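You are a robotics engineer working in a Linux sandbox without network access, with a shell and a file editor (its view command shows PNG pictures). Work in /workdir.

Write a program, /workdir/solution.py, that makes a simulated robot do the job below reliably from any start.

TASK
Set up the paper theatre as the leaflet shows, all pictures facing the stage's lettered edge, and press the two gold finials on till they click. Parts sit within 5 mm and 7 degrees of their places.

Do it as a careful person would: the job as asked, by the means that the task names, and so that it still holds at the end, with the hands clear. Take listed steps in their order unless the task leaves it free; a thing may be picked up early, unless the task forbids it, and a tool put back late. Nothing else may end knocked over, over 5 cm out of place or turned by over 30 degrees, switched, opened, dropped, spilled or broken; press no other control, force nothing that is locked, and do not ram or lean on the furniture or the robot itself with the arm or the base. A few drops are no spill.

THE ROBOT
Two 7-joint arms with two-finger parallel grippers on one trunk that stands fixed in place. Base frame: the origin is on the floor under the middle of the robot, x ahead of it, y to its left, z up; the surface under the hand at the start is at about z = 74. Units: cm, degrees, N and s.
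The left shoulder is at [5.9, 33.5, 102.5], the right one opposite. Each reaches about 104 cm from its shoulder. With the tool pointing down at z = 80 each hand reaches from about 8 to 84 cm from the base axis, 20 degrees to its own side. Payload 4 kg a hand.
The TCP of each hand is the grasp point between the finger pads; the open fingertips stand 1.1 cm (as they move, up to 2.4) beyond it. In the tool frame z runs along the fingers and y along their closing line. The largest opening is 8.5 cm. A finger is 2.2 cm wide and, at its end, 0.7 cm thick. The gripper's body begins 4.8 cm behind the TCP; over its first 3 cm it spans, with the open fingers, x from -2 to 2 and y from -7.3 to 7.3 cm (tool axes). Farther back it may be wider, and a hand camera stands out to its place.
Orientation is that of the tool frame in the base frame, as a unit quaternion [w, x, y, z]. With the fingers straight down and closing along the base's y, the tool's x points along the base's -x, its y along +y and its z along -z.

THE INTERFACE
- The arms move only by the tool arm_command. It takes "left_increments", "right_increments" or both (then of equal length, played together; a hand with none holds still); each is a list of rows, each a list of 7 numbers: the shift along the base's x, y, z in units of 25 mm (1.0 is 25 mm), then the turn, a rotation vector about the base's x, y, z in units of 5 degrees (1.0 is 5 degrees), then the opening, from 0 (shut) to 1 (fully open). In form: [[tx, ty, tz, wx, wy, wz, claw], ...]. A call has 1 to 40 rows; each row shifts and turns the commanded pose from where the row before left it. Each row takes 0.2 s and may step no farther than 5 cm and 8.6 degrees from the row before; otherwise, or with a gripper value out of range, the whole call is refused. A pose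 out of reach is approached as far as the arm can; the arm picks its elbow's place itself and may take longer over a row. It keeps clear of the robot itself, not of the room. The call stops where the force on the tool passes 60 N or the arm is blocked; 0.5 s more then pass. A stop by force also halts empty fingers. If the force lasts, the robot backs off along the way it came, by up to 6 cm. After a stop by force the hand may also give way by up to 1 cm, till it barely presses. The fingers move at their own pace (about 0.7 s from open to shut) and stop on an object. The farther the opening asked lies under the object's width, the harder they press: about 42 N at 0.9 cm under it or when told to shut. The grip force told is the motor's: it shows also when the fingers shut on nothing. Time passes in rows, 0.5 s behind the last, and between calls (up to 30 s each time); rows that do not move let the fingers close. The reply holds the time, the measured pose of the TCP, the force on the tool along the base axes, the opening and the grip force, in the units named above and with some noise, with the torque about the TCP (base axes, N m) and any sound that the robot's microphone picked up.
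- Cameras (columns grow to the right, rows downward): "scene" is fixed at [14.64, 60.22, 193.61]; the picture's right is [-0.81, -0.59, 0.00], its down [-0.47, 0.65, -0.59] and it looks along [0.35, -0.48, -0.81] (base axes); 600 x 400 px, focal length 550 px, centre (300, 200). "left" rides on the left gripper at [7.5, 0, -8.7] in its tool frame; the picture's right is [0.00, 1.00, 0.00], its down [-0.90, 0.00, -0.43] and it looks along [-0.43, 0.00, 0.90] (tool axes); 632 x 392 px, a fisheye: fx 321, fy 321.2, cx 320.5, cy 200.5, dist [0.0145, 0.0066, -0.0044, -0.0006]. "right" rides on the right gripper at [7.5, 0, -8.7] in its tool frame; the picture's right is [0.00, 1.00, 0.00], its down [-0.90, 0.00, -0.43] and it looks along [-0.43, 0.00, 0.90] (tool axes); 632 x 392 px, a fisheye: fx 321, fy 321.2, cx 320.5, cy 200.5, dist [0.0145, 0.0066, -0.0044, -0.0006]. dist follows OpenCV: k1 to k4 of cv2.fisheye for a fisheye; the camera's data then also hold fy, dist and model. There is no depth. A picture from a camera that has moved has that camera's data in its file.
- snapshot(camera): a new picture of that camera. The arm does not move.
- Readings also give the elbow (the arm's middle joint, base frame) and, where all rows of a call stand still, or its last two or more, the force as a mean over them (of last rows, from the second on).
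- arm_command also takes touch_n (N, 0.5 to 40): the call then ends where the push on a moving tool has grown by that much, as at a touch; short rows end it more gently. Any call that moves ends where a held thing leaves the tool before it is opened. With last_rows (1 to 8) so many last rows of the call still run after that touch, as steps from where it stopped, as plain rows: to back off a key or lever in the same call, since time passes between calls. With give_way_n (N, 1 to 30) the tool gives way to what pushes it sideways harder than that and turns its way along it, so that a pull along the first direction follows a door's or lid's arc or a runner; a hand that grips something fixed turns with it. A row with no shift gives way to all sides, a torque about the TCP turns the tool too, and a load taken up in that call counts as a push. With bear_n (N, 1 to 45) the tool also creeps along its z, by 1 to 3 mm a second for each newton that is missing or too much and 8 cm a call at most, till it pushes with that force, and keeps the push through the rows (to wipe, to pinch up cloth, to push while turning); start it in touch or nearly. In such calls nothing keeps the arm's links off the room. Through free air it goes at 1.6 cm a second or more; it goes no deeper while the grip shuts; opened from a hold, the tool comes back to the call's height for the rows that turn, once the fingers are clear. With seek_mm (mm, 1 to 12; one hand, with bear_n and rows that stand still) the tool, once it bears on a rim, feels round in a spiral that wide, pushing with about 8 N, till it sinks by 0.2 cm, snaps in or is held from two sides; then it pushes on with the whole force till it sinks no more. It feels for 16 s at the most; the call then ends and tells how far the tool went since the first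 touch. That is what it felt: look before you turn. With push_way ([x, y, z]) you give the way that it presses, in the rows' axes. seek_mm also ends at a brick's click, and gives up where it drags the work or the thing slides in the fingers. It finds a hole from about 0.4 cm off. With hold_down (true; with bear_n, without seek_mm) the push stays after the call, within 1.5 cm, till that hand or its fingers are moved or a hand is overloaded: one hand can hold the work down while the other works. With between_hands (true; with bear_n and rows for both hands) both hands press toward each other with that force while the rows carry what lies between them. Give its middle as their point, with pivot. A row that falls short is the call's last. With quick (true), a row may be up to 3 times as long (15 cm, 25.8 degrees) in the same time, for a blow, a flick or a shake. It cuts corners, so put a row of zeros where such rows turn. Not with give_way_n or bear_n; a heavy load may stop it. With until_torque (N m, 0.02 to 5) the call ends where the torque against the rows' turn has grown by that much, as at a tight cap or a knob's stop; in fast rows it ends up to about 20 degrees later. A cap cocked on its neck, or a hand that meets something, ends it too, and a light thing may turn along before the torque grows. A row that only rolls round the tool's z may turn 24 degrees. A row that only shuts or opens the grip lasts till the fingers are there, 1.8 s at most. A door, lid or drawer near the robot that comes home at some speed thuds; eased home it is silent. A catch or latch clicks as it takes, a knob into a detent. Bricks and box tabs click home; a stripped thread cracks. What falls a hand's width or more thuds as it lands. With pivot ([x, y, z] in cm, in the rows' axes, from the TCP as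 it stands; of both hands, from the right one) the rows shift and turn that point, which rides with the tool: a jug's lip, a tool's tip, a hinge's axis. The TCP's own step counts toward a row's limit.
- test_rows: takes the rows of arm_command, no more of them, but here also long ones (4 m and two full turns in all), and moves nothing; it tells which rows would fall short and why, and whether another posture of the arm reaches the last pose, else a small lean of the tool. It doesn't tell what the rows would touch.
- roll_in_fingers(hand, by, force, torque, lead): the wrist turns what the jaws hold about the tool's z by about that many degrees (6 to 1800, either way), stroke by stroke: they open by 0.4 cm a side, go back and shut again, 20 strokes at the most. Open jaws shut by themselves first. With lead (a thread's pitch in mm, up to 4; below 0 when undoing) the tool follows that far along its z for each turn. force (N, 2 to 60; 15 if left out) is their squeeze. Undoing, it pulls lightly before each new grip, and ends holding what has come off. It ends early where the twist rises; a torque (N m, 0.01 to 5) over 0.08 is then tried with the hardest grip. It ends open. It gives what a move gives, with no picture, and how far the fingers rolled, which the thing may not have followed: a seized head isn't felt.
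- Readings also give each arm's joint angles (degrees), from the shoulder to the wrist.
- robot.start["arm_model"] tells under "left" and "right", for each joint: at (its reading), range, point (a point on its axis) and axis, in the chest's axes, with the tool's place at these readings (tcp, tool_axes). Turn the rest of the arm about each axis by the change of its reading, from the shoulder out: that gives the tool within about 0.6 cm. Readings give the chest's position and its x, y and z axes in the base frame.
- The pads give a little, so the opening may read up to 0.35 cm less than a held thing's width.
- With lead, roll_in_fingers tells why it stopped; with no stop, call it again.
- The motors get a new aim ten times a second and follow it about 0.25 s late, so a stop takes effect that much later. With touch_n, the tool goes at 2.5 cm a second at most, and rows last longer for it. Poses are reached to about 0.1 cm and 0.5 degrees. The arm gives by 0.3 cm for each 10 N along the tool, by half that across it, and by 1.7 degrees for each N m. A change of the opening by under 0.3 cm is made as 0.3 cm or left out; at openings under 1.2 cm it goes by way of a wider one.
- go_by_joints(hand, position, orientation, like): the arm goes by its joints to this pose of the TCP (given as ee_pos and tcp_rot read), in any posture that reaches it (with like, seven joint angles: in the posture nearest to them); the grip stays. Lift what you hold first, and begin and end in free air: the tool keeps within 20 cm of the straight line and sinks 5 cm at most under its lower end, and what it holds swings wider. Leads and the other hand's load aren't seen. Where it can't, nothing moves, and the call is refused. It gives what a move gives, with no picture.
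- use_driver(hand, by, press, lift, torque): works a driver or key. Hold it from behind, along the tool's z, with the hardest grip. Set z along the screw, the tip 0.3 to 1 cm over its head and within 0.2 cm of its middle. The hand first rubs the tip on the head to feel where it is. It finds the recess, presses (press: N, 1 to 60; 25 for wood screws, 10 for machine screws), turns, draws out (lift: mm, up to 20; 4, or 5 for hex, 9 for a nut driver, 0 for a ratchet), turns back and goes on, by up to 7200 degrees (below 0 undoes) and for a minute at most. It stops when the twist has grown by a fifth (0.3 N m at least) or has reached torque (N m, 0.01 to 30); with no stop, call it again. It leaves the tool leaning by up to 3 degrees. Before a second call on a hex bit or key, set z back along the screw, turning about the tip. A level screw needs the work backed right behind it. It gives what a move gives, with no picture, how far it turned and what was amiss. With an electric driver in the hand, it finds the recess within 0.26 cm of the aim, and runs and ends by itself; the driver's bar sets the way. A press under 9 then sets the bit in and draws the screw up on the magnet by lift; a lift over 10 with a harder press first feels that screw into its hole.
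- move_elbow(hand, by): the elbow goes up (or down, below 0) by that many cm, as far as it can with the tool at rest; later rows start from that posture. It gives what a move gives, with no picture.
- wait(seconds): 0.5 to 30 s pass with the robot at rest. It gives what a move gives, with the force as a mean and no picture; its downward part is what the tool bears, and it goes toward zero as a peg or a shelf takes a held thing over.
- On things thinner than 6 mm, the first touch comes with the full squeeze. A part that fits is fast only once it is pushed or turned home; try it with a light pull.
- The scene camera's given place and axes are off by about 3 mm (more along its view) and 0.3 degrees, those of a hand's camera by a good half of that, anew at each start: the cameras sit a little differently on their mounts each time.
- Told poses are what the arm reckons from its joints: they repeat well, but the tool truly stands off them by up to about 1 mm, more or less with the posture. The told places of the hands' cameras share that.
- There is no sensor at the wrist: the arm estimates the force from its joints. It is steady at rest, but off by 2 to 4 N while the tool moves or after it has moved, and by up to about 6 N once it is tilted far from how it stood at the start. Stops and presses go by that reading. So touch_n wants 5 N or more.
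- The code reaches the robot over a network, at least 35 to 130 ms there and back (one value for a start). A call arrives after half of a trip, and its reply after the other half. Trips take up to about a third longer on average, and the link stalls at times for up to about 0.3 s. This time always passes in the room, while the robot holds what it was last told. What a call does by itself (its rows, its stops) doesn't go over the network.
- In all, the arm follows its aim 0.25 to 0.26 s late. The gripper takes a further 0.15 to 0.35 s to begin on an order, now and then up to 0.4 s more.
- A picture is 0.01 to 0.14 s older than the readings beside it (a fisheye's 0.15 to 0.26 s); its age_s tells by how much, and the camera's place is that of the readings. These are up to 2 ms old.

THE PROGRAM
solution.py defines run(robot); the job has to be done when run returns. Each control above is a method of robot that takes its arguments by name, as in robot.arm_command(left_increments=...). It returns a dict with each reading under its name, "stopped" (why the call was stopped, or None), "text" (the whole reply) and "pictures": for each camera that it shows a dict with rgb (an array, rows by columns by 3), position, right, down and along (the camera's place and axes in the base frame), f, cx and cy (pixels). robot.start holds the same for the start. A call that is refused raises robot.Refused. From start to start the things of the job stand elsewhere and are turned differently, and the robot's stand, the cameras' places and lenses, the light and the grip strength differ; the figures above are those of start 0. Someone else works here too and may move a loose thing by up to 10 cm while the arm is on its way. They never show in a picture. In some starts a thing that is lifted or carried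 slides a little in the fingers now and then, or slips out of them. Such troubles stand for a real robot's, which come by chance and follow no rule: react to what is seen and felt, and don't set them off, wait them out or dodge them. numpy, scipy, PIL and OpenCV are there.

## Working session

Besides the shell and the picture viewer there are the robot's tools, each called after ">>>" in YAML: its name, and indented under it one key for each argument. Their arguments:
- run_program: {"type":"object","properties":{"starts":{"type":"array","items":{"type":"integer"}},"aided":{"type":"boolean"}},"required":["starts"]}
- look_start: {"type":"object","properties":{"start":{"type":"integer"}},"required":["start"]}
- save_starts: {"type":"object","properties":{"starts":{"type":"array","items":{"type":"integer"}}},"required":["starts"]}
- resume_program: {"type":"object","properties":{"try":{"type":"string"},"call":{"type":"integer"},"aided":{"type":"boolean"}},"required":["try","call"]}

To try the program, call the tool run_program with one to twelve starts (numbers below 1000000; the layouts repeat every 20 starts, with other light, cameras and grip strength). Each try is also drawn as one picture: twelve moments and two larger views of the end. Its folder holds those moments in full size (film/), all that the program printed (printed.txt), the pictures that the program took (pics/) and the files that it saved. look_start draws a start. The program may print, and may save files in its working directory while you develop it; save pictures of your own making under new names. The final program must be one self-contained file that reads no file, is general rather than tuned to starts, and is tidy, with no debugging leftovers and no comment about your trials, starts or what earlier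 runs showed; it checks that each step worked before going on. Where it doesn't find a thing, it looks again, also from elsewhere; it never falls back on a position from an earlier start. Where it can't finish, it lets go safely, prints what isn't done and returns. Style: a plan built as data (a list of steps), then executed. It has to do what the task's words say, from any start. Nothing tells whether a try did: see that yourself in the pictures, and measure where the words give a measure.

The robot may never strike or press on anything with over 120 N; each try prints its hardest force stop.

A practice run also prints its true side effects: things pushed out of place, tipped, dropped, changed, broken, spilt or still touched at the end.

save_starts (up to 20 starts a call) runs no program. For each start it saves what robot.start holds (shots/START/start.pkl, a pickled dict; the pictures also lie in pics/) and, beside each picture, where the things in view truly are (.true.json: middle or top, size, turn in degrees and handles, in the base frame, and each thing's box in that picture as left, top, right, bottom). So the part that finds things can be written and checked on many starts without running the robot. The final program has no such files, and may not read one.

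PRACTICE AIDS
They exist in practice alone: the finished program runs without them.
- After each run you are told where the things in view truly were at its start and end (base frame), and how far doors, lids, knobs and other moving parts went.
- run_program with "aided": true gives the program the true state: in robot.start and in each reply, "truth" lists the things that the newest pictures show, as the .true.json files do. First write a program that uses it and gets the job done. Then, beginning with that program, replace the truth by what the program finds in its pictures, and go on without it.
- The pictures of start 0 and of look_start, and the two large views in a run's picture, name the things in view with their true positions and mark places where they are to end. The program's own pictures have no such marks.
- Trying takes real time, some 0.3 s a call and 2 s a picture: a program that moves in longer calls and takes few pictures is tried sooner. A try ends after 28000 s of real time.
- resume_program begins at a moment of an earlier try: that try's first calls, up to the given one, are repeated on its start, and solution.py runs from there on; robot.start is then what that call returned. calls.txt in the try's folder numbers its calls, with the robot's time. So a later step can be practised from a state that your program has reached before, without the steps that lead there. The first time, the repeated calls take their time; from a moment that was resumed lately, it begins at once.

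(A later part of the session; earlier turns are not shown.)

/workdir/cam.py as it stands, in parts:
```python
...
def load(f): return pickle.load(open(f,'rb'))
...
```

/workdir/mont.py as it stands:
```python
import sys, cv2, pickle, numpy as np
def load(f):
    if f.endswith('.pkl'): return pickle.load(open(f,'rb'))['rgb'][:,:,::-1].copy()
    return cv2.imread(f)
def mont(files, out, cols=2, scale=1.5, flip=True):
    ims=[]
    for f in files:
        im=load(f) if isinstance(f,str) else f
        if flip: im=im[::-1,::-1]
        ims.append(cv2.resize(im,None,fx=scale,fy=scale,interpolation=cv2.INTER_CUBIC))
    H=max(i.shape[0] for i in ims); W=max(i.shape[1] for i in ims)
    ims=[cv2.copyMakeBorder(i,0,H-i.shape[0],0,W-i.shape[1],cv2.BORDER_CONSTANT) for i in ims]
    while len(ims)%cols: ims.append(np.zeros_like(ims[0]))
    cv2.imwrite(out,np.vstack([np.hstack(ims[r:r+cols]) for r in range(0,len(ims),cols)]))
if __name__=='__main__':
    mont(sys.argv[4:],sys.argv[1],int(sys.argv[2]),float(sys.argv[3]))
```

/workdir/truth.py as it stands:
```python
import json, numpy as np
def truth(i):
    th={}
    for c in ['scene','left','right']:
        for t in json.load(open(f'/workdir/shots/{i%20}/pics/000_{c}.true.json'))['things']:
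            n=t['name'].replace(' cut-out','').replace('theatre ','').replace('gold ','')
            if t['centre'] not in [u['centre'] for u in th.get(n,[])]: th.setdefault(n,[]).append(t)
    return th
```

```bash
cd /workdir && cat ex2.py && cat runs/004_start2/printed.txt | cut -c1-330 | head -120; ls runs/004_start2
```

```text
def run(robot):
    b = Bot(robot)
    truth = {}
    for t in robot.start['truth']: truth.setdefault(t['name'].replace(' cut-out', ''), []).append(t)
    b.move('right', [45, -30, 105], DOWN)
    st = np.array(truth['theatre stage'][0]['centre'])
    for yaw in (0, 90, 180, 270):
        b.move('left', [st[0] - 2, st[1] + 2, 90], T(yaw), still=2); b.snap('left', f'roll{yaw}')
    b.move('left', [st[0] - 2, st[1] + 2, 82], T(180), still=2); b.snap('left', f'low0')
    b.move('left', [st[0] - 8, st[1] + 5, 82], T(90), still=2); b.snap('left', f'low1')
    b.move('left', [55, 10, 100], T(90))
    b.move('left', [48, 12, 103], T(90), g=0.3)
    b.move('right', [48, -2, 101], T(-90, -60))
    b.move('right', [48, -4, 101], T(-90, -90), still=2); b.snap('right', 'grip_a_30')
    b.move('left', g=0.03, still=4); b.snap('right', 'grip_a_03'); b.snap('left', 'own_03')
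    b.move('left', g=1, still=4); b.snap('right', 'grip_a_100')
    b.move('left', R=T(180), g=0.03, still=2); b.snap('right', 'grip_b_03')
    b.move('right', [48, -14, 108], still=2); b.snap('right', 'grip_b_03far')
    b.move('left', R=T(90), still=2); b.snap('right', 'grip_a_03far')
    b.move('right', [48, -2, 96])
    for name in ['toadstool', 'tulip', 'sunflower', 'cottage', 'fir tree', 'sky backdrop']:
        t = truth[name][0]; c = np.array(t['centre']); top = t['foot_top_z'][1]
        R = T(t['yaw'] + 180)
        b.move('left', [c[0], c[1], 97 if name != 'sky backdrop' else 94.5], R, g=0.28)
        b.move('left', [c[0], c[1], top + 0.2], still=1)
        b.move('left', g=0, still=1)
        b.move('left', [c[0], c[1], top + 2.5], step=1.5)
        if name == 'sky backdrop': b.move('left', [c[0] - 5, c[1], 103]); b.move('left', [60, 27, 108])
        else: b.move('left', [c[0], c[1], 103])
        b.move('left', [48, 9, 103 + (3 if name == 'sky backdrop' else 0)], T(180), still=2); b.snap('right', 'show_' + name.split()[0]); b.snap('left', 'own_' + name.split()[0])
        if name == 'sky backdrop': b.move('left', [60, 27, 108], R); b.move('left', [c[0] - 5, c[1], 103], R)
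        else: b.move('left', [c[0], c[1], 103], R)
        b.move('left', [c[0], c[1], top + 2.0])
        b.move('left', [c[0], c[1], top + 0.2], touch_n=8)
        b.move('left', g=0.2, still=1)
        b.move('left', [c[0], c[1], 97 if name != 'sky backdrop' else 94.5])
    b.move('right', [48, -15, 103], T(-90, -40))
    b.move('left', [50, 20, 103], T(90), g=1)
    b.move('right', [50, -20, 103], T(-90))
    b.move('left', [48, 2, 96], T(90, -90))
    for name in ['snail', 'pink flower', 'apple tree']:
        t = truth[name][0]; c = np.array(t['centre']); top = t['foot_top_z'][1]
        R = T(t['yaw'])
        b.move('right', [c[0], c[1], 97], R, g=0.28)
        b.move('right', [c[0], c[1], top + 0.2], still=1)
        b.move('right', g=0, still=1)
        b.move('right', [c[0], c[1], top + 2.5], step=1.5)
        b.move('right', [c[0] - 3, c[1] + 3, 100])
        b.move('right', [48, -9, 103], T(-180), still=2); b.snap('left', 'show_' + name.split()[0]); b.snap('right', 'own_' + name.split()[0])
        b.move('right', [c[0] - 3, c[1] + 3, 100], R)
        b.move('right', [c[0], c[1], top + 2.5])
        b.move('right', [c[0], c[1], top + 0.2], touch_n=8)
        b.move('right', g=0.2, still=1)
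        b.move('right', [c[0], c[1], 97])
    t = min(truth['theatre post'], key=lambda t: t['centre'][0]); c = np.array(t['centre'])
    R = T(t['yaw'])
    b.move('right', [c[0], c[1], 98], R, g=0.35)
    b.move('right', [c[0], c[1], 91], still=1)
    b.move('right', g=0, still=1)
    b.move('right', [c[0], c[1], 94], step=1.5)
    b.move('right', [55, -25, 107])
    b.move('right', [48, -7, 109], T(-180), still=2); b.snap('left', 'show_post'); b.snap('right', 'own_post')
    b.move('right', [55, -25, 107], R)
    b.move('right', [c[0], c[1], 94])
    b.move('right', [c[0], c[1], 91], touch_n=8)
    b.move('right', g=0.35, still=1)
    b.move('right', [c[0], c[1], 98])
    t = truth['theatre arch'][0]; c = np.array(t['centre'])
    R = T(t['yaw'] - 180)
    b.move('right', [c[0] - 10, c[1], 98], T(-60))
    b.move('right', [c[0] - 3, c[1], 98], R, g=0.2, still=2); b.snap('right', 'arch_top')
    pickle.dump(b.log, open('log.pkl', 'wb'))
right to [ 45. -30. 105.] err [-0.01 -0.04 -0.03] [ 0.  -0.1  0.1] F [0.0, 1.4, 0.8] open 8.53 0.1 J [-41.7, 23.6, -66.2, 91.1, 21.9, 79.7, 153.4] stop None t 1.3 1.5 []
left to [60.3 -1.3 90. ] err [ 0.07 -0.01 -0.04] [0. 0. 0.] F [-0.5, -0.2, -2.4] open 8.53 0.2 J [24.3, 54.9, -21.8, 49.0, 18.0, 78.7, 139.0] stop None t 3.8 3.3 []
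snap roll0 2.1
left to [60.3 -1.3 90. ] err [ 0.03 -0.01  0.01] [ 0.2 -0.   0. ] F [0.2, -0.4, -0.9] open 8.53 0.1 J [30.6, 53.2, -4.3, 49.3, 3.7, 77.7, 56.0] stop None t 7.2 3.6 []
snap roll90 2.4
left to [60.3 -1.3 90. ] err [ 0.05 -0.    0.04] [0.  0.2 0.2] F [0.1, 0.6, -1.5] open 8.53 0.1 J [37.5, 53.3, 14.8, 49.6, -12.2, 78.5, -26.3] stop None t 10.6 4.3 []
snap roll180 2.0
left to [60.3 -1.3 90. ] err [ 0.03 -0.03  0.02] [-0.2  0.  -0.1] F [0.9, -0.2, -1.2] open 8.53 0.1 J [44.4, 54.9, 33.6, 50.7, -27.4, 80.5, -108.6] stop None t 14.0 4.1 []
snap roll270 2.3
left to [60.3 -1.3 82. ] err [ 0.05 -0.03 -0.04] [-0.1  0.1  0. ] F [0.9, -0.8, -0.2] open 8.53 0.1 J [37.4, 57.4, 13.0, 56.2, -12.0, 67.7, -25.7] stop None t 17.4 3.9 []
snap low0 1.7
left to [54.3  1.7 82. ] err [ 0.03 -0.01  0.  ] [-0.  -0.2  0.1] F [0.4, -1.7, -0.4] open 8.53 0.1 J [28.8, 48.8, -7.7, 75.2, 7.0, 56.4, 52.1] stop None t 20.8 3.6 []
snap low1 2.0
left to [ 55.  10. 100.] err [ 0.02 -0.05  0.04] [-0.1 -0.1  0.1] F [0.4, -0.4, -0.4] open 8.53 0.0 J [19.7, 34.2, -9.9, 68.0, 5.6, 78.1, 60.9] stop None t 22.4 2.0 []
left to [ 48.  12. 103.] err [ 0.    0.01 -0.01] [-0.  -0.2  0. ] F [0.7, -1.1, -0.5] open 2.57 0.0 J [19.1, 23.5, -11.1, 80.2, 4.6, 76.7, 59.6] stop None t 23.9 2.1 []
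right to [ 48.  -2. 101.] err [-0.06 -0.06 -0.09] [-0.1  0.3  0.1] F [0.0, -0.1, 0.9] open 8.53 0.1 J [-32.5, 45.8, -61.9, 105.8, -33.1, 34.9, 101.7] stop None t 27.2 4.5 []
right to [ 48.  -4. 101.] err [-0.05  0.94 -0.18] [-14.5  -0.2  -0. ] F [0.7, -0.8, 0.9] open 8.53 0.0 J [-39.4, 61.5, -67.5, 109.9, -41.9, 32.0, 121.5] stop stopped in row 4 (right hand): the arm was blocked (upper arm on something outside); the commanded pose is now the measured one t 29.3 3.2 ['the right upper arm leant on so
snap grip_a_30 2.3
left to [ 48.  12. 103.] err [ 0.   -0.04 -0.02] [0. 0. 0.] F [0.2, -1.0, 0.0] open 0.32 0.1 J [19.2, 23.6, -11.2, 80.1, 4.6, 76.7, 59.5] stop None t 31.5 3.0 ['stops so far: 1']
snap grip_a_03 1.9
snap own_03 2.0
left to [ 48.  12. 103.] err [ 0.01 -0.03 -0.01] [0. 0. 0.] F [0.3, -0.9, 0.0] open 8.53 0.0 J [19.2, 23.6, -11.2, 80.1, 4.6, 76.7, 59.5] stop None t 34.3 3.4 ['stops so far: 1']
snap grip_a_100 2.1
left to [ 48.  12. 103.] err [0.02 0.   0.01] [-0.  -0.1  0. ] F [-1.2, -0.7, -1.1] open 0.35 0.2 J [30.8, 22.8, 6.6, 80.7, -2.6, 76.6, -24.1] stop None t 37.7 4.6 ['stops so far: 1']
snap grip_b_03 2.0
right to [ 48. -14. 108.] err [-0.03  8.8  -5.71] [0. 0. 0.] F [0.3, -0.1, 0.5] open 8.53 0.1 J [-42.4, 59.1, -67.4, 109.3, -40.8, 36.2, 119.3] stop stopped in row 3 (right hand): the arm was blocked; the commanded pose is now the measured one t 38.7 1.4 ['the right upper arm leant on something, up to 26 N', 'stops so far: 2', '
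snap grip_b_03far 2.0
left to [ 48.  12. 103.] err [ 0.02 -0.03 -0.01] [0.  0.  0.2] F [0.1, 0.3, -0.5] open 0.35 0.0 J [18.1, 23.7, -12.7, 80.0, 5.2, 76.9, 58.9] stop None t 42.1 4.3 ['stops so far: 2']
snap grip_a_03far 2.3
right to [48. -2. 96.] err [-0.05  0.06 -0.02] [0.1 0.  0.1] F [0.5, 0.5, 1.9] open 8.53 0.0 J [-37.3, 68.9, -66.3, 110.7, -40.1, 26.8, 126.1] stop None t 43.3 1.4 ['stops so far: 2']
left to [52.6 21.6 97. ] err [-0.02 -0.01 -0.04] [-0.3  0.3  0.1] F [1.7, -1.0, -0.2] open 2.35 0.1 J [7.2, 27.4, -9.4, 85.5, 4.3, 67.7, 65.6] stop None t 44.6 1.7 ['stops so far: 2']
left to [52.6 21.6 80.1] err [-0.01 -0.03 -0.03] [-0.3  0.2  0.1] F [0.5, -0.6, -0.5] open 2.35 0.1 J [9.2, 40.7, -6.6, 98.0, 6.1, 41.8, 64.1] stop None t 46.4 2.3 ['stops so far: 2']
left to [52.6 21.6 80.1] err [-0.01 -0.05 -0.01] [-0.3  0.2  0.1] F [0.6, -0.5, -0.3] open 0.27 19.6 J [9.2, 40.7, -6.6, 98.0, 6.1, 41.8, 64.1] stop None t 47.9 3.0 ['stops so far: 2']
left to [52.6 21.6 82.4] err [-0.04 -0.03 -0.04] [-0.3  0.2  0.1] F [-0.5, -0.1, -1.0] open 0.27 19.7 J [8.9, 38.4, -7.1, 97.0, 5.9, 45.1, 64.3] stop None t 48.9 3.0 ['stops so far: 2']
left to [ 52.6  21.6 103. ] err [-0.01 -0.03 -0.03] [-0.3  0.2  0.1] F [0.4, -0.3, -1.5] open 0.27 19.2 J [7.4, 24.9, -9.5, 78.0, 3.8, 77.6, 66.0] stop None t 50.6 4.3 ['stops so far: 2']
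left to [ 48.   9. 103.] err [ 0.01 -0.1   0.01] [-0.2 -0.2 -0.2] F [0.8, 0.2, -0.4] open 0.27 19.5 J [32.7, 24.6, 4.7, 77.8, -2.1, 77.4, -27.8] stop None t 53.7 7.5 ['stops so far: 2']
snap show_toadstool 2.1
snap own_toadstool 1.7
left to [ 52.6  21.6 103. ] err [ 0.06 -0.05  0.  ] [-0.3  0.1 -0.2] F [-1.1, -1.2, -2.2] open 0.32 19.5 J [7.7, 24.9, -9.0, 77.9, 3.5, 77.6, 66.5] stop None t 56.6 6.6 ['stops so far: 2']
left to [52.6 21.6 81.9] err [-0.01 -0.06  0.  ] [-0.2 -0.  -0.1] F [-0.5, -0.4, 0.3] open 0.32 19.0 J [8.5, 38.8, -7.9, 97.4, 7.0, 44.2, 63.3] stop None t 58.3 4.0 ['stops so far: 2']
left to [52.6 21.6 80.1] err [ 0.08 -0.07  1.24] [-0.1  0.1 -0.1] F [-1.0, -0.6, 0.2] open 0.32 18.9 J [8.5, 39.5, -7.9, 97.4, 7.2, 43.6, 63.2] stop stopped in row 1 (left hand): the force on the tool changed by as much as was asked; the commanded pose now lies on the row's line, as far along as the tool got t 59.6 2.5 ['stops s
left to [52.68 21.53 81.34] err [0. 0. 0.] [0. 0. 0.] F [-0.6, -0.7, -0.4] open 1.67 0.2 J [8.5, 39.5, -7.9, 97.4, 7.2, 43.6, 63.2] stop None t 60.9 2.8 ['stops so far: 2']
left to [52.6 21.6 97. ] err [-0.09  0.02 -0.03] [-0.1 -0.1  0. ] F [0.2, 0.1, -1.3] open 1.67 0.1 J [6.8, 27.2, -10.4, 85.9, 5.1, 67.3, 65.1] stop None t 62.3 1.7 ['stops so far: 2']
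left to [60. 19. 97.] err [-0.05  0.   -0.07] [-0.2 -0.  -0.1] F [-0.4, 0.5, -1.7] open 2.4 0.0 J [9.3, 37.6, -9.8, 67.7, 6.1, 75.1, 64.4] stop None t 63.7 1.6 ['stops so far: 2']
left to [60.  19.  83.3] err [-0.04  0.01 -0.05] [-0.2 -0.  -0.1] F [0.5, -0.8, -0.8] open 2.4 0.1 J [9.3, 45.8, -9.2, 79.1, 7.9, 55.6, 62.9] stop None t 65.3 1.8 ['stops so far: 2']
left to [60.  19.  83.3] err [-0.03  0.01 -0.05] [-0.2 -0.  -0.1] F [0.4, -1.0, -0.5] open 0.27 19.5 J [9.3, 45.9, -9.2, 79.1, 7.9, 55.6, 62.9] stop None t 67.0 3.1 ['stops so far: 2']
left to [60.  19.  85.6] err [-0.07  0.02 -0.06] [-0.2 -0.  -0.1] F [-0.3, -1.2, -0.7] open 0.27 19.7 J [9.1, 44.1, -9.5, 78.0, 7.6, 58.6, 63.1] stop None t 68.0 2.2 ['stops so far: 2']
left to [ 60.  19. 103.] err [-0.11  0.01 -0.03] [-0.2 -0.  -0.1] F [-0.3, -0.6, 0.1] open 0.27 19.5 J [10.0, 35.9, -9.0, 59.5, 5.2, 85.0, 65.3] stop None t 69.7 4.0 ['stops so far: 2']
left to [ 48.   9. 103.] err [-0.05 -0.01 -0.05] [-0.  -0.1 -0.1] F [0.6, 0.2, -1.0] open 0.27 19.6 J [33.6, 24.6, 6.3, 78.0, -2.7, 77.5, -27.3] stop None t 72.8 7.6 ['stops so far: 2']
snap show_tulip 1.9
snap own_tulip 1.4
left to [ 60.  19. 103.] err [-0.07  0.07 -0.11] [ 0.  0. -0.] F [0.2, -1.3, -1.8] open 0.27 19.6 J [9.4, 36.0, -10.2, 59.5, 6.0, 84.9, 64.7] stop None t 75.7 6.3 ['stops so far: 2']
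left to [60.  19.  85.1] err [-0.06  0.02  0.  ] [ 0.  -0.2  0.1] F [-0.6, 0.0, -1.1] open 0.27 19.8 J [10.0, 44.2, -8.0, 78.4, 6.7, 57.7, 63.5] stop None t 77.4 4.2 ['stops so far: 2']
left to [60.  19.  83.3] err [-0.03  0.06  0.41] [0.  0.  0.1] F [0.2, -0.7, -0.4] open 0.27 19.2 J [9.9, 45.4, -8.0, 78.9, 6.9, 56.2, 63.4] stop stopped in row 1 (left hand): the force on the tool changed by as much as was asked; the commanded pose now lies on the row's line, as far along as the tool got t 79.1 4.1 ['stops so f
left to [59.97 19.06 83.71] err [0. 0. 0.] [0. 0. 0.] F [0.5, -0.8, -1.3] open 1.67 0.0 J [10.0, 45.4, -8.0, 78.9, 6.9, 56.2, 63.4] stop None t 80.4 3.4 ['stops so far: 2']
left to [60. 19. 97.] err [ 0.01 -0.01  0.05] [ 0.  -0.2  0. ] F [-0.6, -0.2, -0.9] open 1.67 0.1 J [9.6, 37.6, -9.3, 67.5, 5.9, 75.3, 64.4] stop None t 81.9 2.0 ['stops so far: 2']
left to [58.7 29.4 97. ] err [-0.05 -0.01  0.02] [-0.2 -0.2  0.1] F [-0.2, -1.3, -1.7] open 2.4 0.0 J [-1.8, 33.4, -9.6, 75.1, 5.3, 71.8, 75.0] stop None t 83.1 1.4 ['stops so far: 2']
left to [58.7 29.4 83.5] err [-0.05  0.01 -0.05] [ 0.  -0.2  0.1] F [-0.3, -0.7, 0.2] open 2.4 0.1 J [-1.4, 42.3, -8.8, 86.2, 7.5, 52.0, 73.2] stop None t 84.6 1.7 ['stops so far: 2']
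left to [58.7 29.4 83.5] err [-0.02 -0.02 -0.09] [ 0.  -0.2  0.1] F [0.0, 0.2, -0.1] open 0.27 19.9 J [-1.4, 42.4, -8.8, 86.1, 7.5, 52.0, 73.1] stop None t 86.2 3.7 ['stops so far: 2']
left to [58.7 29.4 85.8] err [-0.02 -0.02  0.02] [ 0.1 -0.1  0.2] F [-0.2, -1.0, -1.4] open 0.27 19.5 J [-1.6, 40.4, -9.2, 84.8, 7.2, 55.3, 73.4] stop None t 87.1 3.1 ['stops so far: 2']
left to [ 58.7  29.4 103. ] err [-0.03  0.   -0.03] [ 0.  -0.2  0.1] F [-0.1, -0.1, -0.8] open 0.27 20.4 J [-1.1, 31.4, -8.8, 67.2, 4.7, 81.6, 75.7] stop None t 88.8 5.7 ['stops so far: 2']
left to [ 48.   9. 103.] err [-0.01  0.03  0.01] [-0.1 -0.1 -0.1] F [-1.0, -0.3, -1.5] open 0.27 19.5 J [32.5, 24.6, 4.6, 77.9, -2.0, 77.4, -27.8] stop None t 91.9 11.1 ['stops so far: 2']
snap show_sunflower 1.9
snap own_sunflower 1.4
left to [ 58.7  29.4 103. ] err [-0.03  0.   -0.02] [-0.2 -0.1 -0. ] F [0.1, -0.5, -1.5] open 0.27 19.6 J [-1.8, 31.5, -10.0, 67.3, 5.1, 81.5, 75.5] stop None t 94.8 9.1 ['stops so far: 2']
left to [58.7 29.4 85.3] err [-0.01 -0.01  0.02] [-0.1 -0.3  0.2] F [0.7, -0.4, 0.2] open 0.27 20.1 J [-1.0, 40.6, -8.0, 85.3, 6.3, 54.2, 74.1] stop None t 96.3 5.1 ['stops so far: 2']
left to [58.7 29.4 83.5] err [-0.06 -0.01 -0.04] [-0.1 -0.1  0.2] F [-0.6, 0.0, -0.7] open 0.27 19.8 J [-0.9, 42.2, -7.8, 86.3, 6.6, 51.8, 73.9] stop None t 97.6 4.2 ['stops so far: 2']
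left to [58.64 29.39 83.46] err [-0.01  0.    0.  ] [0. 0. 0.] F [-0.6, -0.1, -0.5] open 1.67 0.1 J [-0.9, 42.2, -7.8, 86.3, 6.6, 51.8, 73.9] stop None t 98.9 3.2 ['stops so far: 2']
left to [58.7 29.4 97. ] err [0.02 0.01 0.09] [-0.1 -0.1  0. ] F [0.2, -0.8, -1.3] open 1.67 0.0 J [-1.7, 33.4, -9.4, 75.0, 5.3, 71.8, 75.0] stop None t 100.3 1.8 ['stops so far: 2']
left to [66.8 20.8 97. ] err [0.04 0.   0.  ] [ 0.4 -0.1 -0.2] F [0.3, -0.7, -0.4] open 2.4 0.1 J [8.2, 47.5, -8.6, 48.5, 6.7, 84.4, 68.5] stop None t 101.4 1.3 ['stops so far: 2']
left to [66.8 20.8 84.7] err [ 0.03  0.03 -0.02] [ 0.1  0.2 -0.2] F [0.3, -0.3, -1.4] open 2.4 0.1 J [7.4, 52.9, -8.6, 60.9, 7.5, 67.0, 67.6] stop None t 103.0 1.6 ['stops so far: 2']
left to [66.8 20.8 84.7] err [0.02 0.02 0.11] [ 0.1  0.2 -0.4] F [0.2, 0.2, -1.3] open 0.32 19.3 J [7.4, 52.8, -8.6, 60.8, 7.5, 67.1, 67.6] stop None t 104.5 2.8 ['stops so far: 2']
left to [66.8 20.8 87. ] err [ 0.04 -0.05  0.1 ] [ 0.1  0.1 -0.4] F [-1.2, -0.6, -2.2] open 0.32 19.0 J [7.5, 51.4, -8.8, 59.1, 7.4, 70.1, 67.7] stop None t 105.5 2.2 ['stops so far: 2']
left to [ 66.8  20.8 103. ] err [0.03 0.04 0.03] [ 0.1  0.2 -0.4] F [0.6, -1.0, -1.5] open 0.32 18.9 J [8.4, 47.6, -9.2, 37.3, 6.9, 95.6, 69.2] stop None t 106.8 2.6 ['stops so far: 2']
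left to [ 48.   9. 103.] err [0.08 0.02 0.03] [-0.1  0.2 -0.3] F [0.0, -0.9, -1.1] open 0.32 19.4 J [33.7, 24.9, 6.8, 77.5, -3.1, 77.9, -26.6] stop None t 110.0 5.6 ['stops so far: 2']
snap show_cottage 2.0
snap own_cottage 1.3
left to [ 66.8  20.8 103. ] err [0.05 0.06 0.  ] [-0.1  0.1  0.1] F [0.1, -0.7, -1.0] open 0.32 19.2 J [8.5, 47.5, -8.7, 37.6, 6.3, 95.3, 69.1] stop None t 112.8 5.3 ['stops so far: 2']
left to [66.8 20.8 86.5] err [ 0.06 -0.02  0.06] [ 0.   0.  -0.4] F [0.3, -0.1, -0.1] open 0.32 18.9 J [7.4, 51.7, -8.8, 59.7, 7.4, 69.1, 67.8] stop None t 114.3 3.0 ['stops so far: 2']
left to [66.8 20.8 84.7] err [ 0.1  -0.02  0.52] [ 0.   0.  -0.4] F [-0.9, 0.2, 6.7] open 0.32 19.1 J [7.4, 52.5, -8.8, 60.5, 7.6, 67.4, 67.7] stop None t 115.6 2.2 ['stops so far: 2']
left to [66.9  20.78 85.22] err [-0.03  0.01  0.  ] [-0.   0.2  0. ] F [-0.1, 0.5, -0.3] open 1.67 0.1 J [7.4, 52.6, -8.8, 60.4, 7.5, 67.7, 67.7] stop None t 117.3 3.0 ['stops so far: 2']
left to [66.8 20.8 97. ] err [-0.06 -0.01 -0.49] [-0.   0.2  0. ] F [-0.2, -1.2, -2.1] open 1.67 0.0 J [7.6, 47.5, -9.5, 49.5, 7.0, 83.5, 68.5] stop None t 118.5 2.1 ['stops so far: 2']
left to [65.5 31.7 97. ] err [ 0.   -0.02 -0.5 ] [-0.2  0.1 -0.1] F [0.1, -0.6, -1.1] open 2.4 0.1 J [-3.4, 43.5, -10.0, 57.4, 6.8, 79.7, 77.9] stop None t 119.6 1.3 ['stops so far: 2']
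left to [65.5 31.7 87.3] err [-0.02  0.02 -0.45] [-0.   0.2 -0. ] F [-1.1, -0.3, -1.0] open 2.4 0.1 J [-3.6, 48.0, -9.7, 67.0, 7.9, 65.8, 76.8] stop None t 121.0 1.7 ['stops so far: 2']
left to [65.5 31.7 87.3] err [-0.02  0.02 -0.46] [-0.   0.2 -0. ] F [-1.3, -0.1, -1.0] open 0.27 19.0 J [-3.6, 48.0, -9.7, 67.0, 7.9, 65.8, 76.8] stop None t 122.5 2.1 ['stops so far: 2']
left to [65.5 31.7 89.6] err [-0.02  0.04 -0.38] [-0.   0.2 -0. ] F [-1.1, -0.6, -0.6] open 0.27 18.9 J [-3.6, 46.7, -9.9, 65.0, 7.7, 69.0, 77.0] stop None t 123.5 2.0 ['stops so far: 2']
left to [ 65.5  31.7 103. ] err [ 0.01 -0.07 -0.47] [-0.   0.2 -0. ] F [0.2, -0.6, -2.4] open 0.27 18.8 J [-2.9, 42.6, -10.5, 48.1, 7.1, 90.0, 78.2] stop None t 124.8 2.7 ['stops so far: 2']
left to [ 48.   9. 103.] err [ 0.01  0.07 -0.51] [-0.1  0.3  0.2] F [0.4, -1.0, -0.6] open 0.27 18.5 J [31.4, 25.0, 3.3, 78.2, -1.7, 77.0, -28.3] stop None t 128.1 6.6 ['stops so far: 2']
snap show_fir 1.8
snap own_fir 1.8
left to [ 65.5  31.7 103. ] err [-0.01 -0.01 -0.5 ] [-0.   0.2  0.2] F [0.1, 0.0, -1.2] open 0.27 19.3 J [-3.3, 42.5, -11.3, 48.4, 7.6, 89.7, 77.7] stop None t 131.0 5.3 ['stops so far: 2']
left to [65.5 31.7 89.1] err [ 0.03  0.02 -0.38] [-0.1 -0.1  0.4] F [0.2, -0.6, -1.3] open 0.27 19.6 J [-3.3, 46.8, -9.1, 65.8, 7.1, 67.8, 76.9] stop None t 132.4 2.5 ['stops so far: 2']
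left to [65.5 31.7 87.3] err [ 0.   -0.01 -0.47] [0.  0.  0.3] F [0.0, -0.6, 1.6] open 0.27 18.4 J [-3.3, 48.0, -9.1, 67.1, 7.3, 65.6, 76.8] stop None t 133.6 3.0 ['stops so far: 2']
left to [65.5  31.69 86.83] err [-0.01  0.   -0.01] [-0.   0.2 -0. ] F [0.3, -0.1, -0.1] open 1.67 0.0 J [-3.3, 48.0, -9.1, 67.1, 7.3, 65.6, 76.8] stop None t 135.0 2.3 ['stops so far: 2']
left to [65.5 31.7 97. ] err [-0.02 -0.01  0.06] [-0.1 -0.1 -0. ] F [0.0, -1.3, -1.7] open 1.67 0.0 J [-3.2, 43.2, -9.8, 56.9, 6.7, 80.3, 77.6] stop None t 136.3 1.8 ['stops so far: 2']
left to [74.  28.2 94.5] err [ 0.02 -0.05  0.02] [-0.1  0.1 -0.1] F [0.8, -1.5, -1.4] open 2.4 0.0 J [2.4, 61.8, -8.4, 23.1, 7.3, 95.4, 77.4] stop None t 137.5 1.4 ['stops so far: 2']
left to [74.  28.2 90.9] err [-0.01  0.   -0.02] [-0.1  0.1 -0.1] F [0.1, -1.0, -2.4] open 2.4 0.2 J [1.9, 61.3, -8.6, 30.8, 7.4, 88.2, 76.9] stop None t 138.4 1.0 ['stops so far: 2']
left to [74.  28.2 90.9] err [-0.02 -0.01 -0.02] [-0.1  0.1 -0.1] F [-0.1, -0.8, -2.0] open 0.32 19.5 J [1.9, 61.4, -8.6, 30.7, 7.4, 88.3, 76.9] stop None t 139.8 2.4 ['stops so far: 2']
left to [74.  28.2 93.2] err [-0.07  0.   -0.05] [-0.1  0.1 -0.1] F [0.1, -1.0, -2.0] open 0.32 18.7 J [2.1, 61.1, -8.5, 27.1, 7.3, 92.1, 77.1] stop None t 140.7 2.4 ['stops so far: 2']
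left to [ 69.   28.2 103. ] err [-0.05 -0.02  0.03] [-0.1  0.1 -0.1] F [0.1, 0.1, -0.4] open 0.32 18.9 J [1.7, 49.9, -9.2, 32.6, 7.0, 97.8, 76.3] stop None t 142.0 2.3 ['stops so far: 2']
left to [ 60.  27. 108.] err [-0.06  0.06  0.03] [-0.2  0.1 -0.1] F [-0.4, -0.9, -1.2] open 0.32 18.9 J [1.0, 33.5, -10.9, 54.6, 5.8, 92.4, 73.3] stop None t 143.3 2.4 ['stops so far: 2']
left to [ 48.   9. 106.] err [-0.06 -0.07  0.03] [0.  0.  0.1] F [-0.6, -0.1, -2.1] open 0.32 19.2 J [31.2, 24.0, 2.5, 73.1, -1.1, 82.9, -28.9] stop None t 146.5 5.9 ['stops so far: 2']
snap show_sky 1.6
snap own_sky 1.4
left to [ 60.  27. 108.] err [-0.04  0.02  0.  ] [ 0.  0. -0.] F [-0.1, -0.1, -1.2] open 0.32 19.2 J [0.8, 33.6, -11.5, 54.6, 6.4, 92.3, 72.8] stop None t 149.5 5.4 ['stops so far: 2']
left to [ 69.   28.2 103. ] err [-0.08 -0.03  0.02] [ 0.  0. -0.] F [0.1, -0.5, -1.2] open 0.32 19.1 J [1.6, 50.0, -10.1, 32.7, 7.7, 97.8, 76.0] stop None t 150.7 2.7 ['stops so far: 2']
left to [74.  28.2 92.7] err [ 0.01  0.   -0.03] [ 0.  0. -0.] F [0.2, -1.7, -2.2] open 0.32 19.3 J [2.0, 61.3, -9.3, 27.6, 8.2, 91.4, 76.7] stop None t 152.0 2.3 ['stops so far: 2']
left to [74.  28.2 90.9] err [-0.05  0.03  0.02] [-0.   0.2 -0. ] F [0.2, -0.4, -1.8] open 0.32 18.8 J [1.7, 61.3, -9.4, 30.9, 8.2, 88.2, 76.5] stop None t 153.2 2.5 ['stops so far: 2']
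left to [73.95 28.23 90.92] err [0.   0.   0.01] [0. 0. 0.] F [0.5, -0.3, -1.2] open 1.67 0.0 J [1.7, 61.3, -9.4, 30.9, 8.2, 88.2, 76.5] stop None t 154.6 2.4 ['stops so far: 2']
left to [74.  28.2 94.5] err [ 0.02 -0.07  0.03] [-0.1 -0.1  0. ] F [0.4, -1.2, 0.2] open 1.67 0.1 J [2.3, 61.6, -9.3, 23.5, 8.1, 95.1, 77.0] stop None t 155.4 1.3 ['stops so far: 2']
right to [ 48. -15. 103.] err [-0.05 -0.01 -0.01] [ 0.1 -0.1  0.1] F [0.3, 0.4, 0.3] open 8.53 0.1 J [-36.4, 28.2, -49.3, 97.8, -22.0, 58.5, 92.8] stop None t 157.1 2.0 ['stops so far: 2']
left to [ 50.  20. 103.] err [ 0.02  0.03 -0.04] [-0.  -0.3 -0.2] F [0.6, 0.4, -0.7] open 8.53 0.0 J [7.2, 22.1, -13.5, 82.7, 5.3, 75.6, 69.1] stop None t 159.1 2.5 ['stops so far: 2']
right to [ 50. -20. 103.] err [ 0.02  0.07 -0.01] [ 0.1  0.1 -0. ] F [-0.4, 0.2, 1.1] open 8.53 0.0 J [-5.3, 25.1, -33.3, 81.7, 13.6, 77.3, 61.5] stop None t 160.8 2.3 ['stops so far: 2']
left to [48.  2. 96.] err [-0.03 -0.03  0.09] [-0.  -0.   0.5] F [0.4, -2.7, -1.3] open 8.53 0.1 J [-30.9, 68.8, -47.8, 110.5, -69.7, 49.5, 159.5] stop None t 163.7 3.1 ['stops so far: 2']
right to [ 53.3 -26.8  97. ] err [-0.09  0.02  0.01] [0.  0.2 0. ] F [0.4, -1.1, 0.5] open 2.4 0.1 J [-12.0, 30.0, -30.7, 85.5, 15.8, 69.1, 68.0] stop None t 165.4 1.8 ['stops so far: 2']
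right to [ 53.3 -26.8  80. ] err [-0.1   0.1  -0.08] [0.  0.3 0. ] F [-0.3, 0.0, 0.8] open 2.4 0.1 J [-8.0, 43.2, -24.2, 98.1, 23.7, 44.1, 61.2] stop None t 167.1 2.0 ['stops so far: 2']
right to [ 53.3 -26.8  80. ] err [-0.09  0.1  -0.07] [0.  0.2 0. ] F [-0.2, 0.1, 0.7] open 0.32 18.8 J [-8.0, 43.2, -24.2, 98.1, 23.7, 44.1, 61.2] stop None t 168.7 2.1 ['stops so far: 2']
right to [ 53.3 -26.8  82.3] err [-0.05  0.03  0.01] [-0.1  0.1  0. ] F [1.0, 0.6, 0.2] open 0.32 19.2 J [-8.8, 40.8, -25.4, 97.2, 22.5, 47.2, 62.2] stop None t 169.6 2.1 ['stops so far: 2']
right to [ 50.3 -23.8 100. ] err [-0.05  0.07  0.02] [0.  0.2 0. ] F [0.4, 0.0, 1.0] open 0.32 18.9 J [-9.4, 25.2, -31.6, 87.0, 13.6, 71.8, 65.0] stop None t 171.2 2.2 ['stops so far: 2']
right to [ 48.  -9. 103.] err [0.02 0.01 0.01] [ 0.2  0.  -0. ] F [-1.0, -0.5, 0.0] open 0.32 19.2 J [21.3, 25.5, -13.0, 77.3, 5.5, 77.7, -34.2] stop None t 174.5 4.7 ['stops so far: 2']
arch_top.pkl
calls.txt
film
film.png
grip_a_03.pkl
grip_a_03far.pkl
grip_a_100.pkl
grip_a_30.pkl
grip_b_03.pkl
grip_b_03far.pkl
log.pkl
low0.pkl
low1.pkl
own_03.pkl
own_apple.pkl
own_cottage.pkl
own_fir.pkl
own_pink.pkl
own_post.pkl
own_sky.pkl
own_snail.pkl
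own_sunflower.pkl
own_toadstool.pkl
own_tulip.pkl
pics
printed.txt
roll0.pkl
roll180.pkl
roll270.pkl
roll90.pkl
show_apple.pkl
show_cottage.pkl
show_fir.pkl
show_pink.pkl
show_post.pkl
show_sky.pkl
show_snail.pkl
show_sunflower.pkl
show_toadstool.pkl
show_tulip.pkl
solution.py
```

View /workdir/start0/pics/000_scene.png

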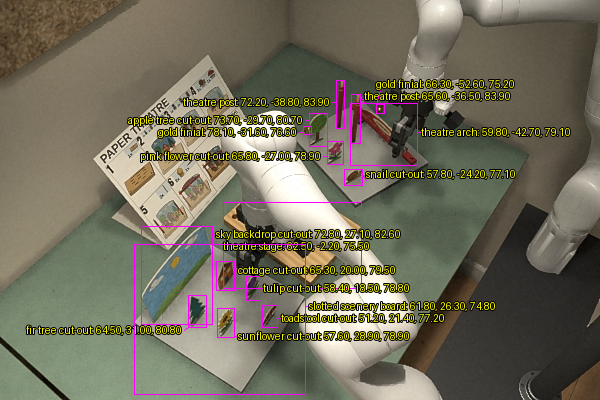

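```bash
cd /workdir && python3 -c "
from truth import truth
import numpy as np
for i in range(20):
    T=truth(i)
    f=lambda t:'(%.1f,%.1f,%.1f y%.0f t%s)'%(*t['centre'],t['yaw'],t.get('tilt',''))
    print(i,'stage',f(T['stage'][0]),'back',f(T['sky backdrop'][0]),'arch',f(T['arch'][0]),'fin',[f(t) for t in T.get('finial',[])])
print(truth(2))
"; python3 - <<'E'
import pickle
d=pickle.load(open('/workdir/shots/2/start.pkl','rb'))
print(d.keys()); print(d['arm_model']['left'])
E
```

```text
0 stage (62.5,-2.2,75.5 y176 t0) back (72.8,27.1,82.6 y-86 t0) arch (59.8,-42.7,79.1 y161 t0) fin ['(78.1,-31.6,76.6 y-38 t95)', '(66.3,-52.6,75.2 y-74 t160)']
1 stage (61.8,0.5,75.5 y12 t0) back (73.6,32.2,82.6 y-97 t0) arch (62.8,-44.8,79.1 y-177 t0) fin ['(50.8,-26.4,76.6 y-16 t95)', '(71.8,-18.7,75.0 y7 t80)']
2 stage (62.3,-3.3,75.5 y13 t0) back (74.0,28.2,82.6 y-83 t0) arch (61.0,-43.7,79.1 y179 t0) fin ['(49.8,-37.2,76.6 y46 t95)', '(65.1,-24.6,76.6 y-16 t95)']
3 stage (56.0,-0.8,75.5 y-153 t0) back (75.1,31.9,82.6 y-88 t0) arch (65.3,-40.8,79.1 y-180 t0) fin ['(50.9,-22.1,76.6 y152 t95)', '(57.0,-34.9,76.6 y64 t95)']
4 stage (62.8,3.2,75.5 y162 t0) back (75.4,35.9,82.6 y-90 t0) arch (54.7,-36.6,79.1 y170 t0) fin ['(52.2,-39.6,76.6 y147 t95)', '(62.0,-22.2,76.6 y7 t95)']
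5 stage (55.3,-0.9,75.5 y18 t0) back (74.5,30.8,82.6 y-90 t0) arch (64.9,-42.1,79.1 y177 t0) fin ['(71.5,-28.1,76.6 y-44 t95)', '(61.4,-34.9,76.6 y-135 t95)']
6 stage (59.3,-0.3,75.5 y95 t0) back (78.9,34.3,82.6 y-91 t0) arch (63.7,-42.1,79.1 y179 t0) fin ['(59.2,-21.1,76.6 y-159 t95)', '(66.1,-46.4,76.6 y-143 t95)']
7 stage (63.3,-1.9,75.5 y-97 t0) back (71.5,32.8,82.6 y-89 t0) arch (65.3,-40.8,79.1 y-180 t0) fin ['(74.4,-46.6,75.2 y-117 t128)', '(52.8,-26.4,76.6 y129 t95)']
8 stage (62.4,-1.9,75.5 y-12 t0) back (76.1,33.2,82.6 y-91 t0) arch (61.5,-42.7,79.1 y176 t0) fin ['(49.6,-46.5,76.7 y-117 t92)', '(59.5,-18.5,75.3 y98 t0)']
9 stage (59.5,-2.1,75.5 y28 t0) back (72.4,33.5,82.6 y-84 t0) arch (64.6,-43.5,79.1 y-178 t0) fin ['(70.5,-24.0,76.6 y-18 t95)', '(49.6,-27.5,76.6 y-108 t95)']
10 stage (60.2,-2.5,75.5 y1 t0) back (73.6,26.6,82.6 y-102 t0) arch (58.2,-42.2,79.1 y171 t0) fin ['(74.7,-31.5,76.6 y159 t95)', '(55.4,-31.2,76.6 y156 t95)']
11 stage (66.6,2.3,75.5 y-91 t0) back (75.3,37.3,82.6 y-94 t0) arch (64.4,-37.7,79.1 y-179 t0) fin ['(69.3,-18.6,76.6 y75 t95)', '(61.6,-21.5,76.6 y42 t95)']
12 stage (57.1,-0.6,75.5 y8 t0) back (75.8,31.8,82.6 y-90 t0) arch (61.4,-44.5,79.1 y169 t0) fin ['(59.8,-31.8,76.6 y-59 t95)', '(70.8,-27.0,76.6 y144 t95)']
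13 stage (64.8,0.4,75.5 y11 t0) back (76.0,31.1,82.6 y-95 t0) arch (61.0,-43.0,79.1 y178 t0) fin ['(59.9,-16.8,75.0 y-159 t90)', '(64.8,-27.6,76.6 y149 t95)']
14 stage (62.1,2.5,75.5 y-87 t0) back (70.6,39.0,82.6 y-78 t0) arch (62.9,-39.0,79.1 y176 t0) fin ['(58.8,-28.6,76.6 y136 t95)', '(87.3,-35.3,75.0 y118 t90)']
15 stage (63.2,-6.1,75.5 y-171 t0) back (75.1,24.3,82.6 y-94 t0) arch (65.3,-46.5,79.1 y-179 t0) fin ['(79.2,-37.7,76.6 y-106 t95)', '(51.8,-37.4,76.6 y-10 t95)']
16 stage (61.0,-2.3,75.5 y-88 t0) back (72.7,33.1,82.6 y-91 t0) arch (63.5,-43.1,79.1 y-170 t0) fin ['(64.5,-23.2,76.6 y77 t95)', '(49.2,-24.6,76.6 y157 t95)']
17 stage (63.8,1.8,75.5 y-6 t0) back (75.1,30.8,82.6 y-92 t0) arch (63.5,-41.0,79.1 y-169 t0) fin ['(66.3,-24.5,76.6 y169 t95)', '(67.4,-44.1,76.6 y164 t95)']
18 stage (55.4,-2.9,75.5 y-16 t0) back (72.5,31.9,82.6 y-82 t0) arch (65.3,-40.9,79.1 y180 t0) fin ['(47.0,-29.0,75.0 y125 t80)', '(56.5,-29.6,76.6 y-170 t95)']
19 stage (62.2,-2.4,75.5 y-96 t0) back (74.1,30.7,82.6 y-95 t0) arch (67.2,-45.7,79.1 y-179 t0) fin ['(55.5,-28.8,76.6 y-47 t95)', '(66.9,-38.5,76.6 y-179 t95)']
{'stage': [{'name': 'theatre stage', 'centre': [62.3, -3.3, 75.5], 'size': [29.0, 20.5, 3.0], 'yaw': 13.0, 'tilt': 0, 'foot_top_z': [74.0, 77.0], 'box': [225, 185, 377, 267]}], 'sky backdrop': [{'name': 'sky backdrop cut-out', 'centre': [74.0, 28.2, 82.6], 'size': [21.9, 0.3, 16.3], 'yaw': -83.0, 'tilt': 0, 'foot_top_z': [74.4, 90.7], 'box': [156, 246, 207, 400]}], 'apple tree': [{'name': 'apple tree cut-out', 'centre': [70.1, -27.0, 80.7], 'size': [6.1, 0.3, 12.5], 'yaw': -91.0, 'tilt': 2, 'foot_top_z': [74.4, 87.0], 'box': [287, 108, 294, 155]}], 'cottage': [{'name': 'cottage cut-out', 'centre': [66.8, 20.8, 79.5], 'size': [6.1, 0.3, 10.1], 'yaw': -83.0, 'tilt': 0, 'foot_top_z':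 [74.4, 84.5], 'box': [239, 282, 249, 328]}], 'fir tree': [{'name': 'fir tree cut-out', 'centre': [65.5, 31.7, 80.8], 'size': [5.9, 0.3, 12.7], 'yaw': -83.0, 'tilt': 0, 'foot_top_z': [74.4, 87.1], 'box': [225, 334, 237, 387]}], 'pink flower': [{'name': 'pink flower cut-out', 'centre': [61.8, -26.9, 78.9], 'size': [4.9, 0.3, 8.9], 'yaw': -91.0, 'tilt': 0, 'foot_top_z': [74.4, 83.3], 'box': [322, 127, 328, 160]}], 'sunflower': [{'name': 'sunflower cut-out', 'centre': [58.7, 29.4, 78.9], 'size': [4.9, 0.3, 8.9], 'yaw': -83.0, 'tilt': 0, 'foot_top_z': [74.4, 83.3], 'box': [273, 336, 281, 383]}], 'tulip': [{'name': 'tulip cut-out', 'centre': [60.0, 19.0, 78.8], 'size': [4.7, 0.3, 8.7], 'yaw': -83.0, 'tilt': 0, 'foot_top_z': [74.4, 83.1], 'box': [283, 282, 288, 325]}], 'toadstool': [{'name': 'toadstool cut-out', 'centre': [52.6, 21.6, 77.2], 'size': [5.5, 0.3, 5.5], 'yaw': -83.0, 'tilt': 0, 'foot_top_z': [74.4, 79.9], 'box': [323, 313, 327, 346]}], 'snail': [{'name': 'snail cut-out', 'centre': [53.3, -26.8, 77.1], 'size': [5.7, 0.3, 5.4], 'yaw': -91.0, 'tilt': 0, 'foot_top_z': [74.4, 79.8], 'box': [357, 144, 363, 167]}], 'post': [{'name': 'theatre post', 'centre': [71.6, -36.1, 83.9], 'size': [1.4, 1.4, 19.0], 'yaw': -91.0, 'tilt': 0, 'foot_top_z': [74.4, 93.4], 'box': [289, 64, 296, 129]}, {'name': 'theatre post', 'centre': [64.6, -36.0, 83.9], 'size': [1.4, 1.4, 19.0], 'yaw': -91.0, 'tilt': 0, 'foot_top_z': [74.4, 93.4], 'box': [317, 67, 325, 133]}], 'arch': [{'name': 'theatre arch', 'centre': [61.0, -43.7, 79.1], 'size': [27.6, 2.0, 4.7], 'yaw': 179.0, 'tilt': 0, 'foot_top_z': [76.8, 81.5], 'box': [287, 95, 393, 121]}], 'finial': [{'name': 'gold finial', 'centre': [49.8, -37.2, 76.6], 'size': [2.2, 2.2, 2.6], 'yaw': 46.0, 'tilt': 95, 'foot_top_z': [75.3, 78.0], 'box': [374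, 128, 386, 137]}, {'name': 'gold finial', 'centre': [65.1, -24.6, 76.6], 'size': [2.2, 2.2, 2.6], 'yaw': -16.0, 'tilt': 95, 'foot_top_z': [75.3, 78.0], 'box': [304, 150, 313, 161]}], 'arch parts board': [{'name': 'arch parts board', 'centre': [61.1, -35.4, 75.4], 'size': [26.0, 30.0, 2.8], 'yaw': -91.0, 'tilt': 0, 'foot_top_z': [74.0, 76.8], 'box': [261, 100, 398, 181]}]}
dict_keys(['stopped', 'text', 'time', 'left_ee_pos', 'left_tcp_rot', 'left_wrist_force', 'left_moment', 'left_opening', 'left_grasp_force', 'left_joint angles', 'left_elbow', 'right_ee_pos', 'right_tcp_rot', 'right_wrist_force', 'right_moment', 'right_opening', 'right_grasp_force', 'right_joint angles', 'right_elbow', 'chest position', 'chest axes', 'pictures', 'arm_model'])
{'at': [9.72, 18.42, -26.16, 77.23, 8.02, 86.16, 144.74], 'range': [[-175.0, 175.0], [-126.0, 126.0], [-175.0, 175.0], [2.0, 145.0], [-175.0, 175.0], [-117.0, 117.0], [-175.0, 175.0]], 'point': [[6.0, 33.0, -12.84], [6.09, 33.53, 0.0], [12.75, 33.04, 19.96], [18.94, 31.4, 40.01], [35.56, 18.87, 38.71], [44.19, 12.76, 38.0], [44.18, 12.75, 21.25]], 'axis': [[0.0, 0.0, -1.0], [0.1688, 0.9857, 0.0], [0.3114, -0.0533, 0.9488], [0.5638, 0.8141, -0.1393], [0.8148, -0.5758, -0.0668], [0.5771, 0.8167, 0.0], [0.0, 0.0, -1.0]], 'slides': [False, False, False, False, False, False, False], 'tcp': [44.18, 12.75, 7.05], 'tool_axes': [[-1.0, -0.0002, 0.0], [-0.0002, 1.0, 0.0], [0.0, 0.0, -1.0]]}
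```

```bash
cd /workdir && python3 - <<'E'
import pickle, numpy as np
L=pickle.load(open('runs/004_start2/log.pkl','rb'))
for h,p,R,r in L:
    if r['stopped'] and 'blocked' in r['stopped'] or (h=='right' and r['right_elbow'][1]<-55): print(h,r['right_elbow'],r['right_ee_pos'],r['stopped'])
print(min(r['right_elbow'][1] for *_,r in L), max(r['left_elbow'][1] for *_,r in L))
E
python3 mont.py tmp/a.png 4 0.8 $(for i in 0 3 6 7 11 14 15 18 1 4 9 17; do echo shots/$i/pics/000_scene.png; done)
```

```text
right [33.8, -56.99, 123.08] [47.95, -3.06, 100.82] stopped in row 4 (right hand): the arm was blocked (upper arm on something outside); the commanded pose is now the measured one
right [31.8, -57.81, 124.61] [47.97, -5.2, 102.29] stopped in row 3 (right hand): the arm was blocked; the commanded pose is now the measured one
right [36.5, -57.4, 118.1] [47.95, -1.94, 95.98] None
-57.81 53.73
```

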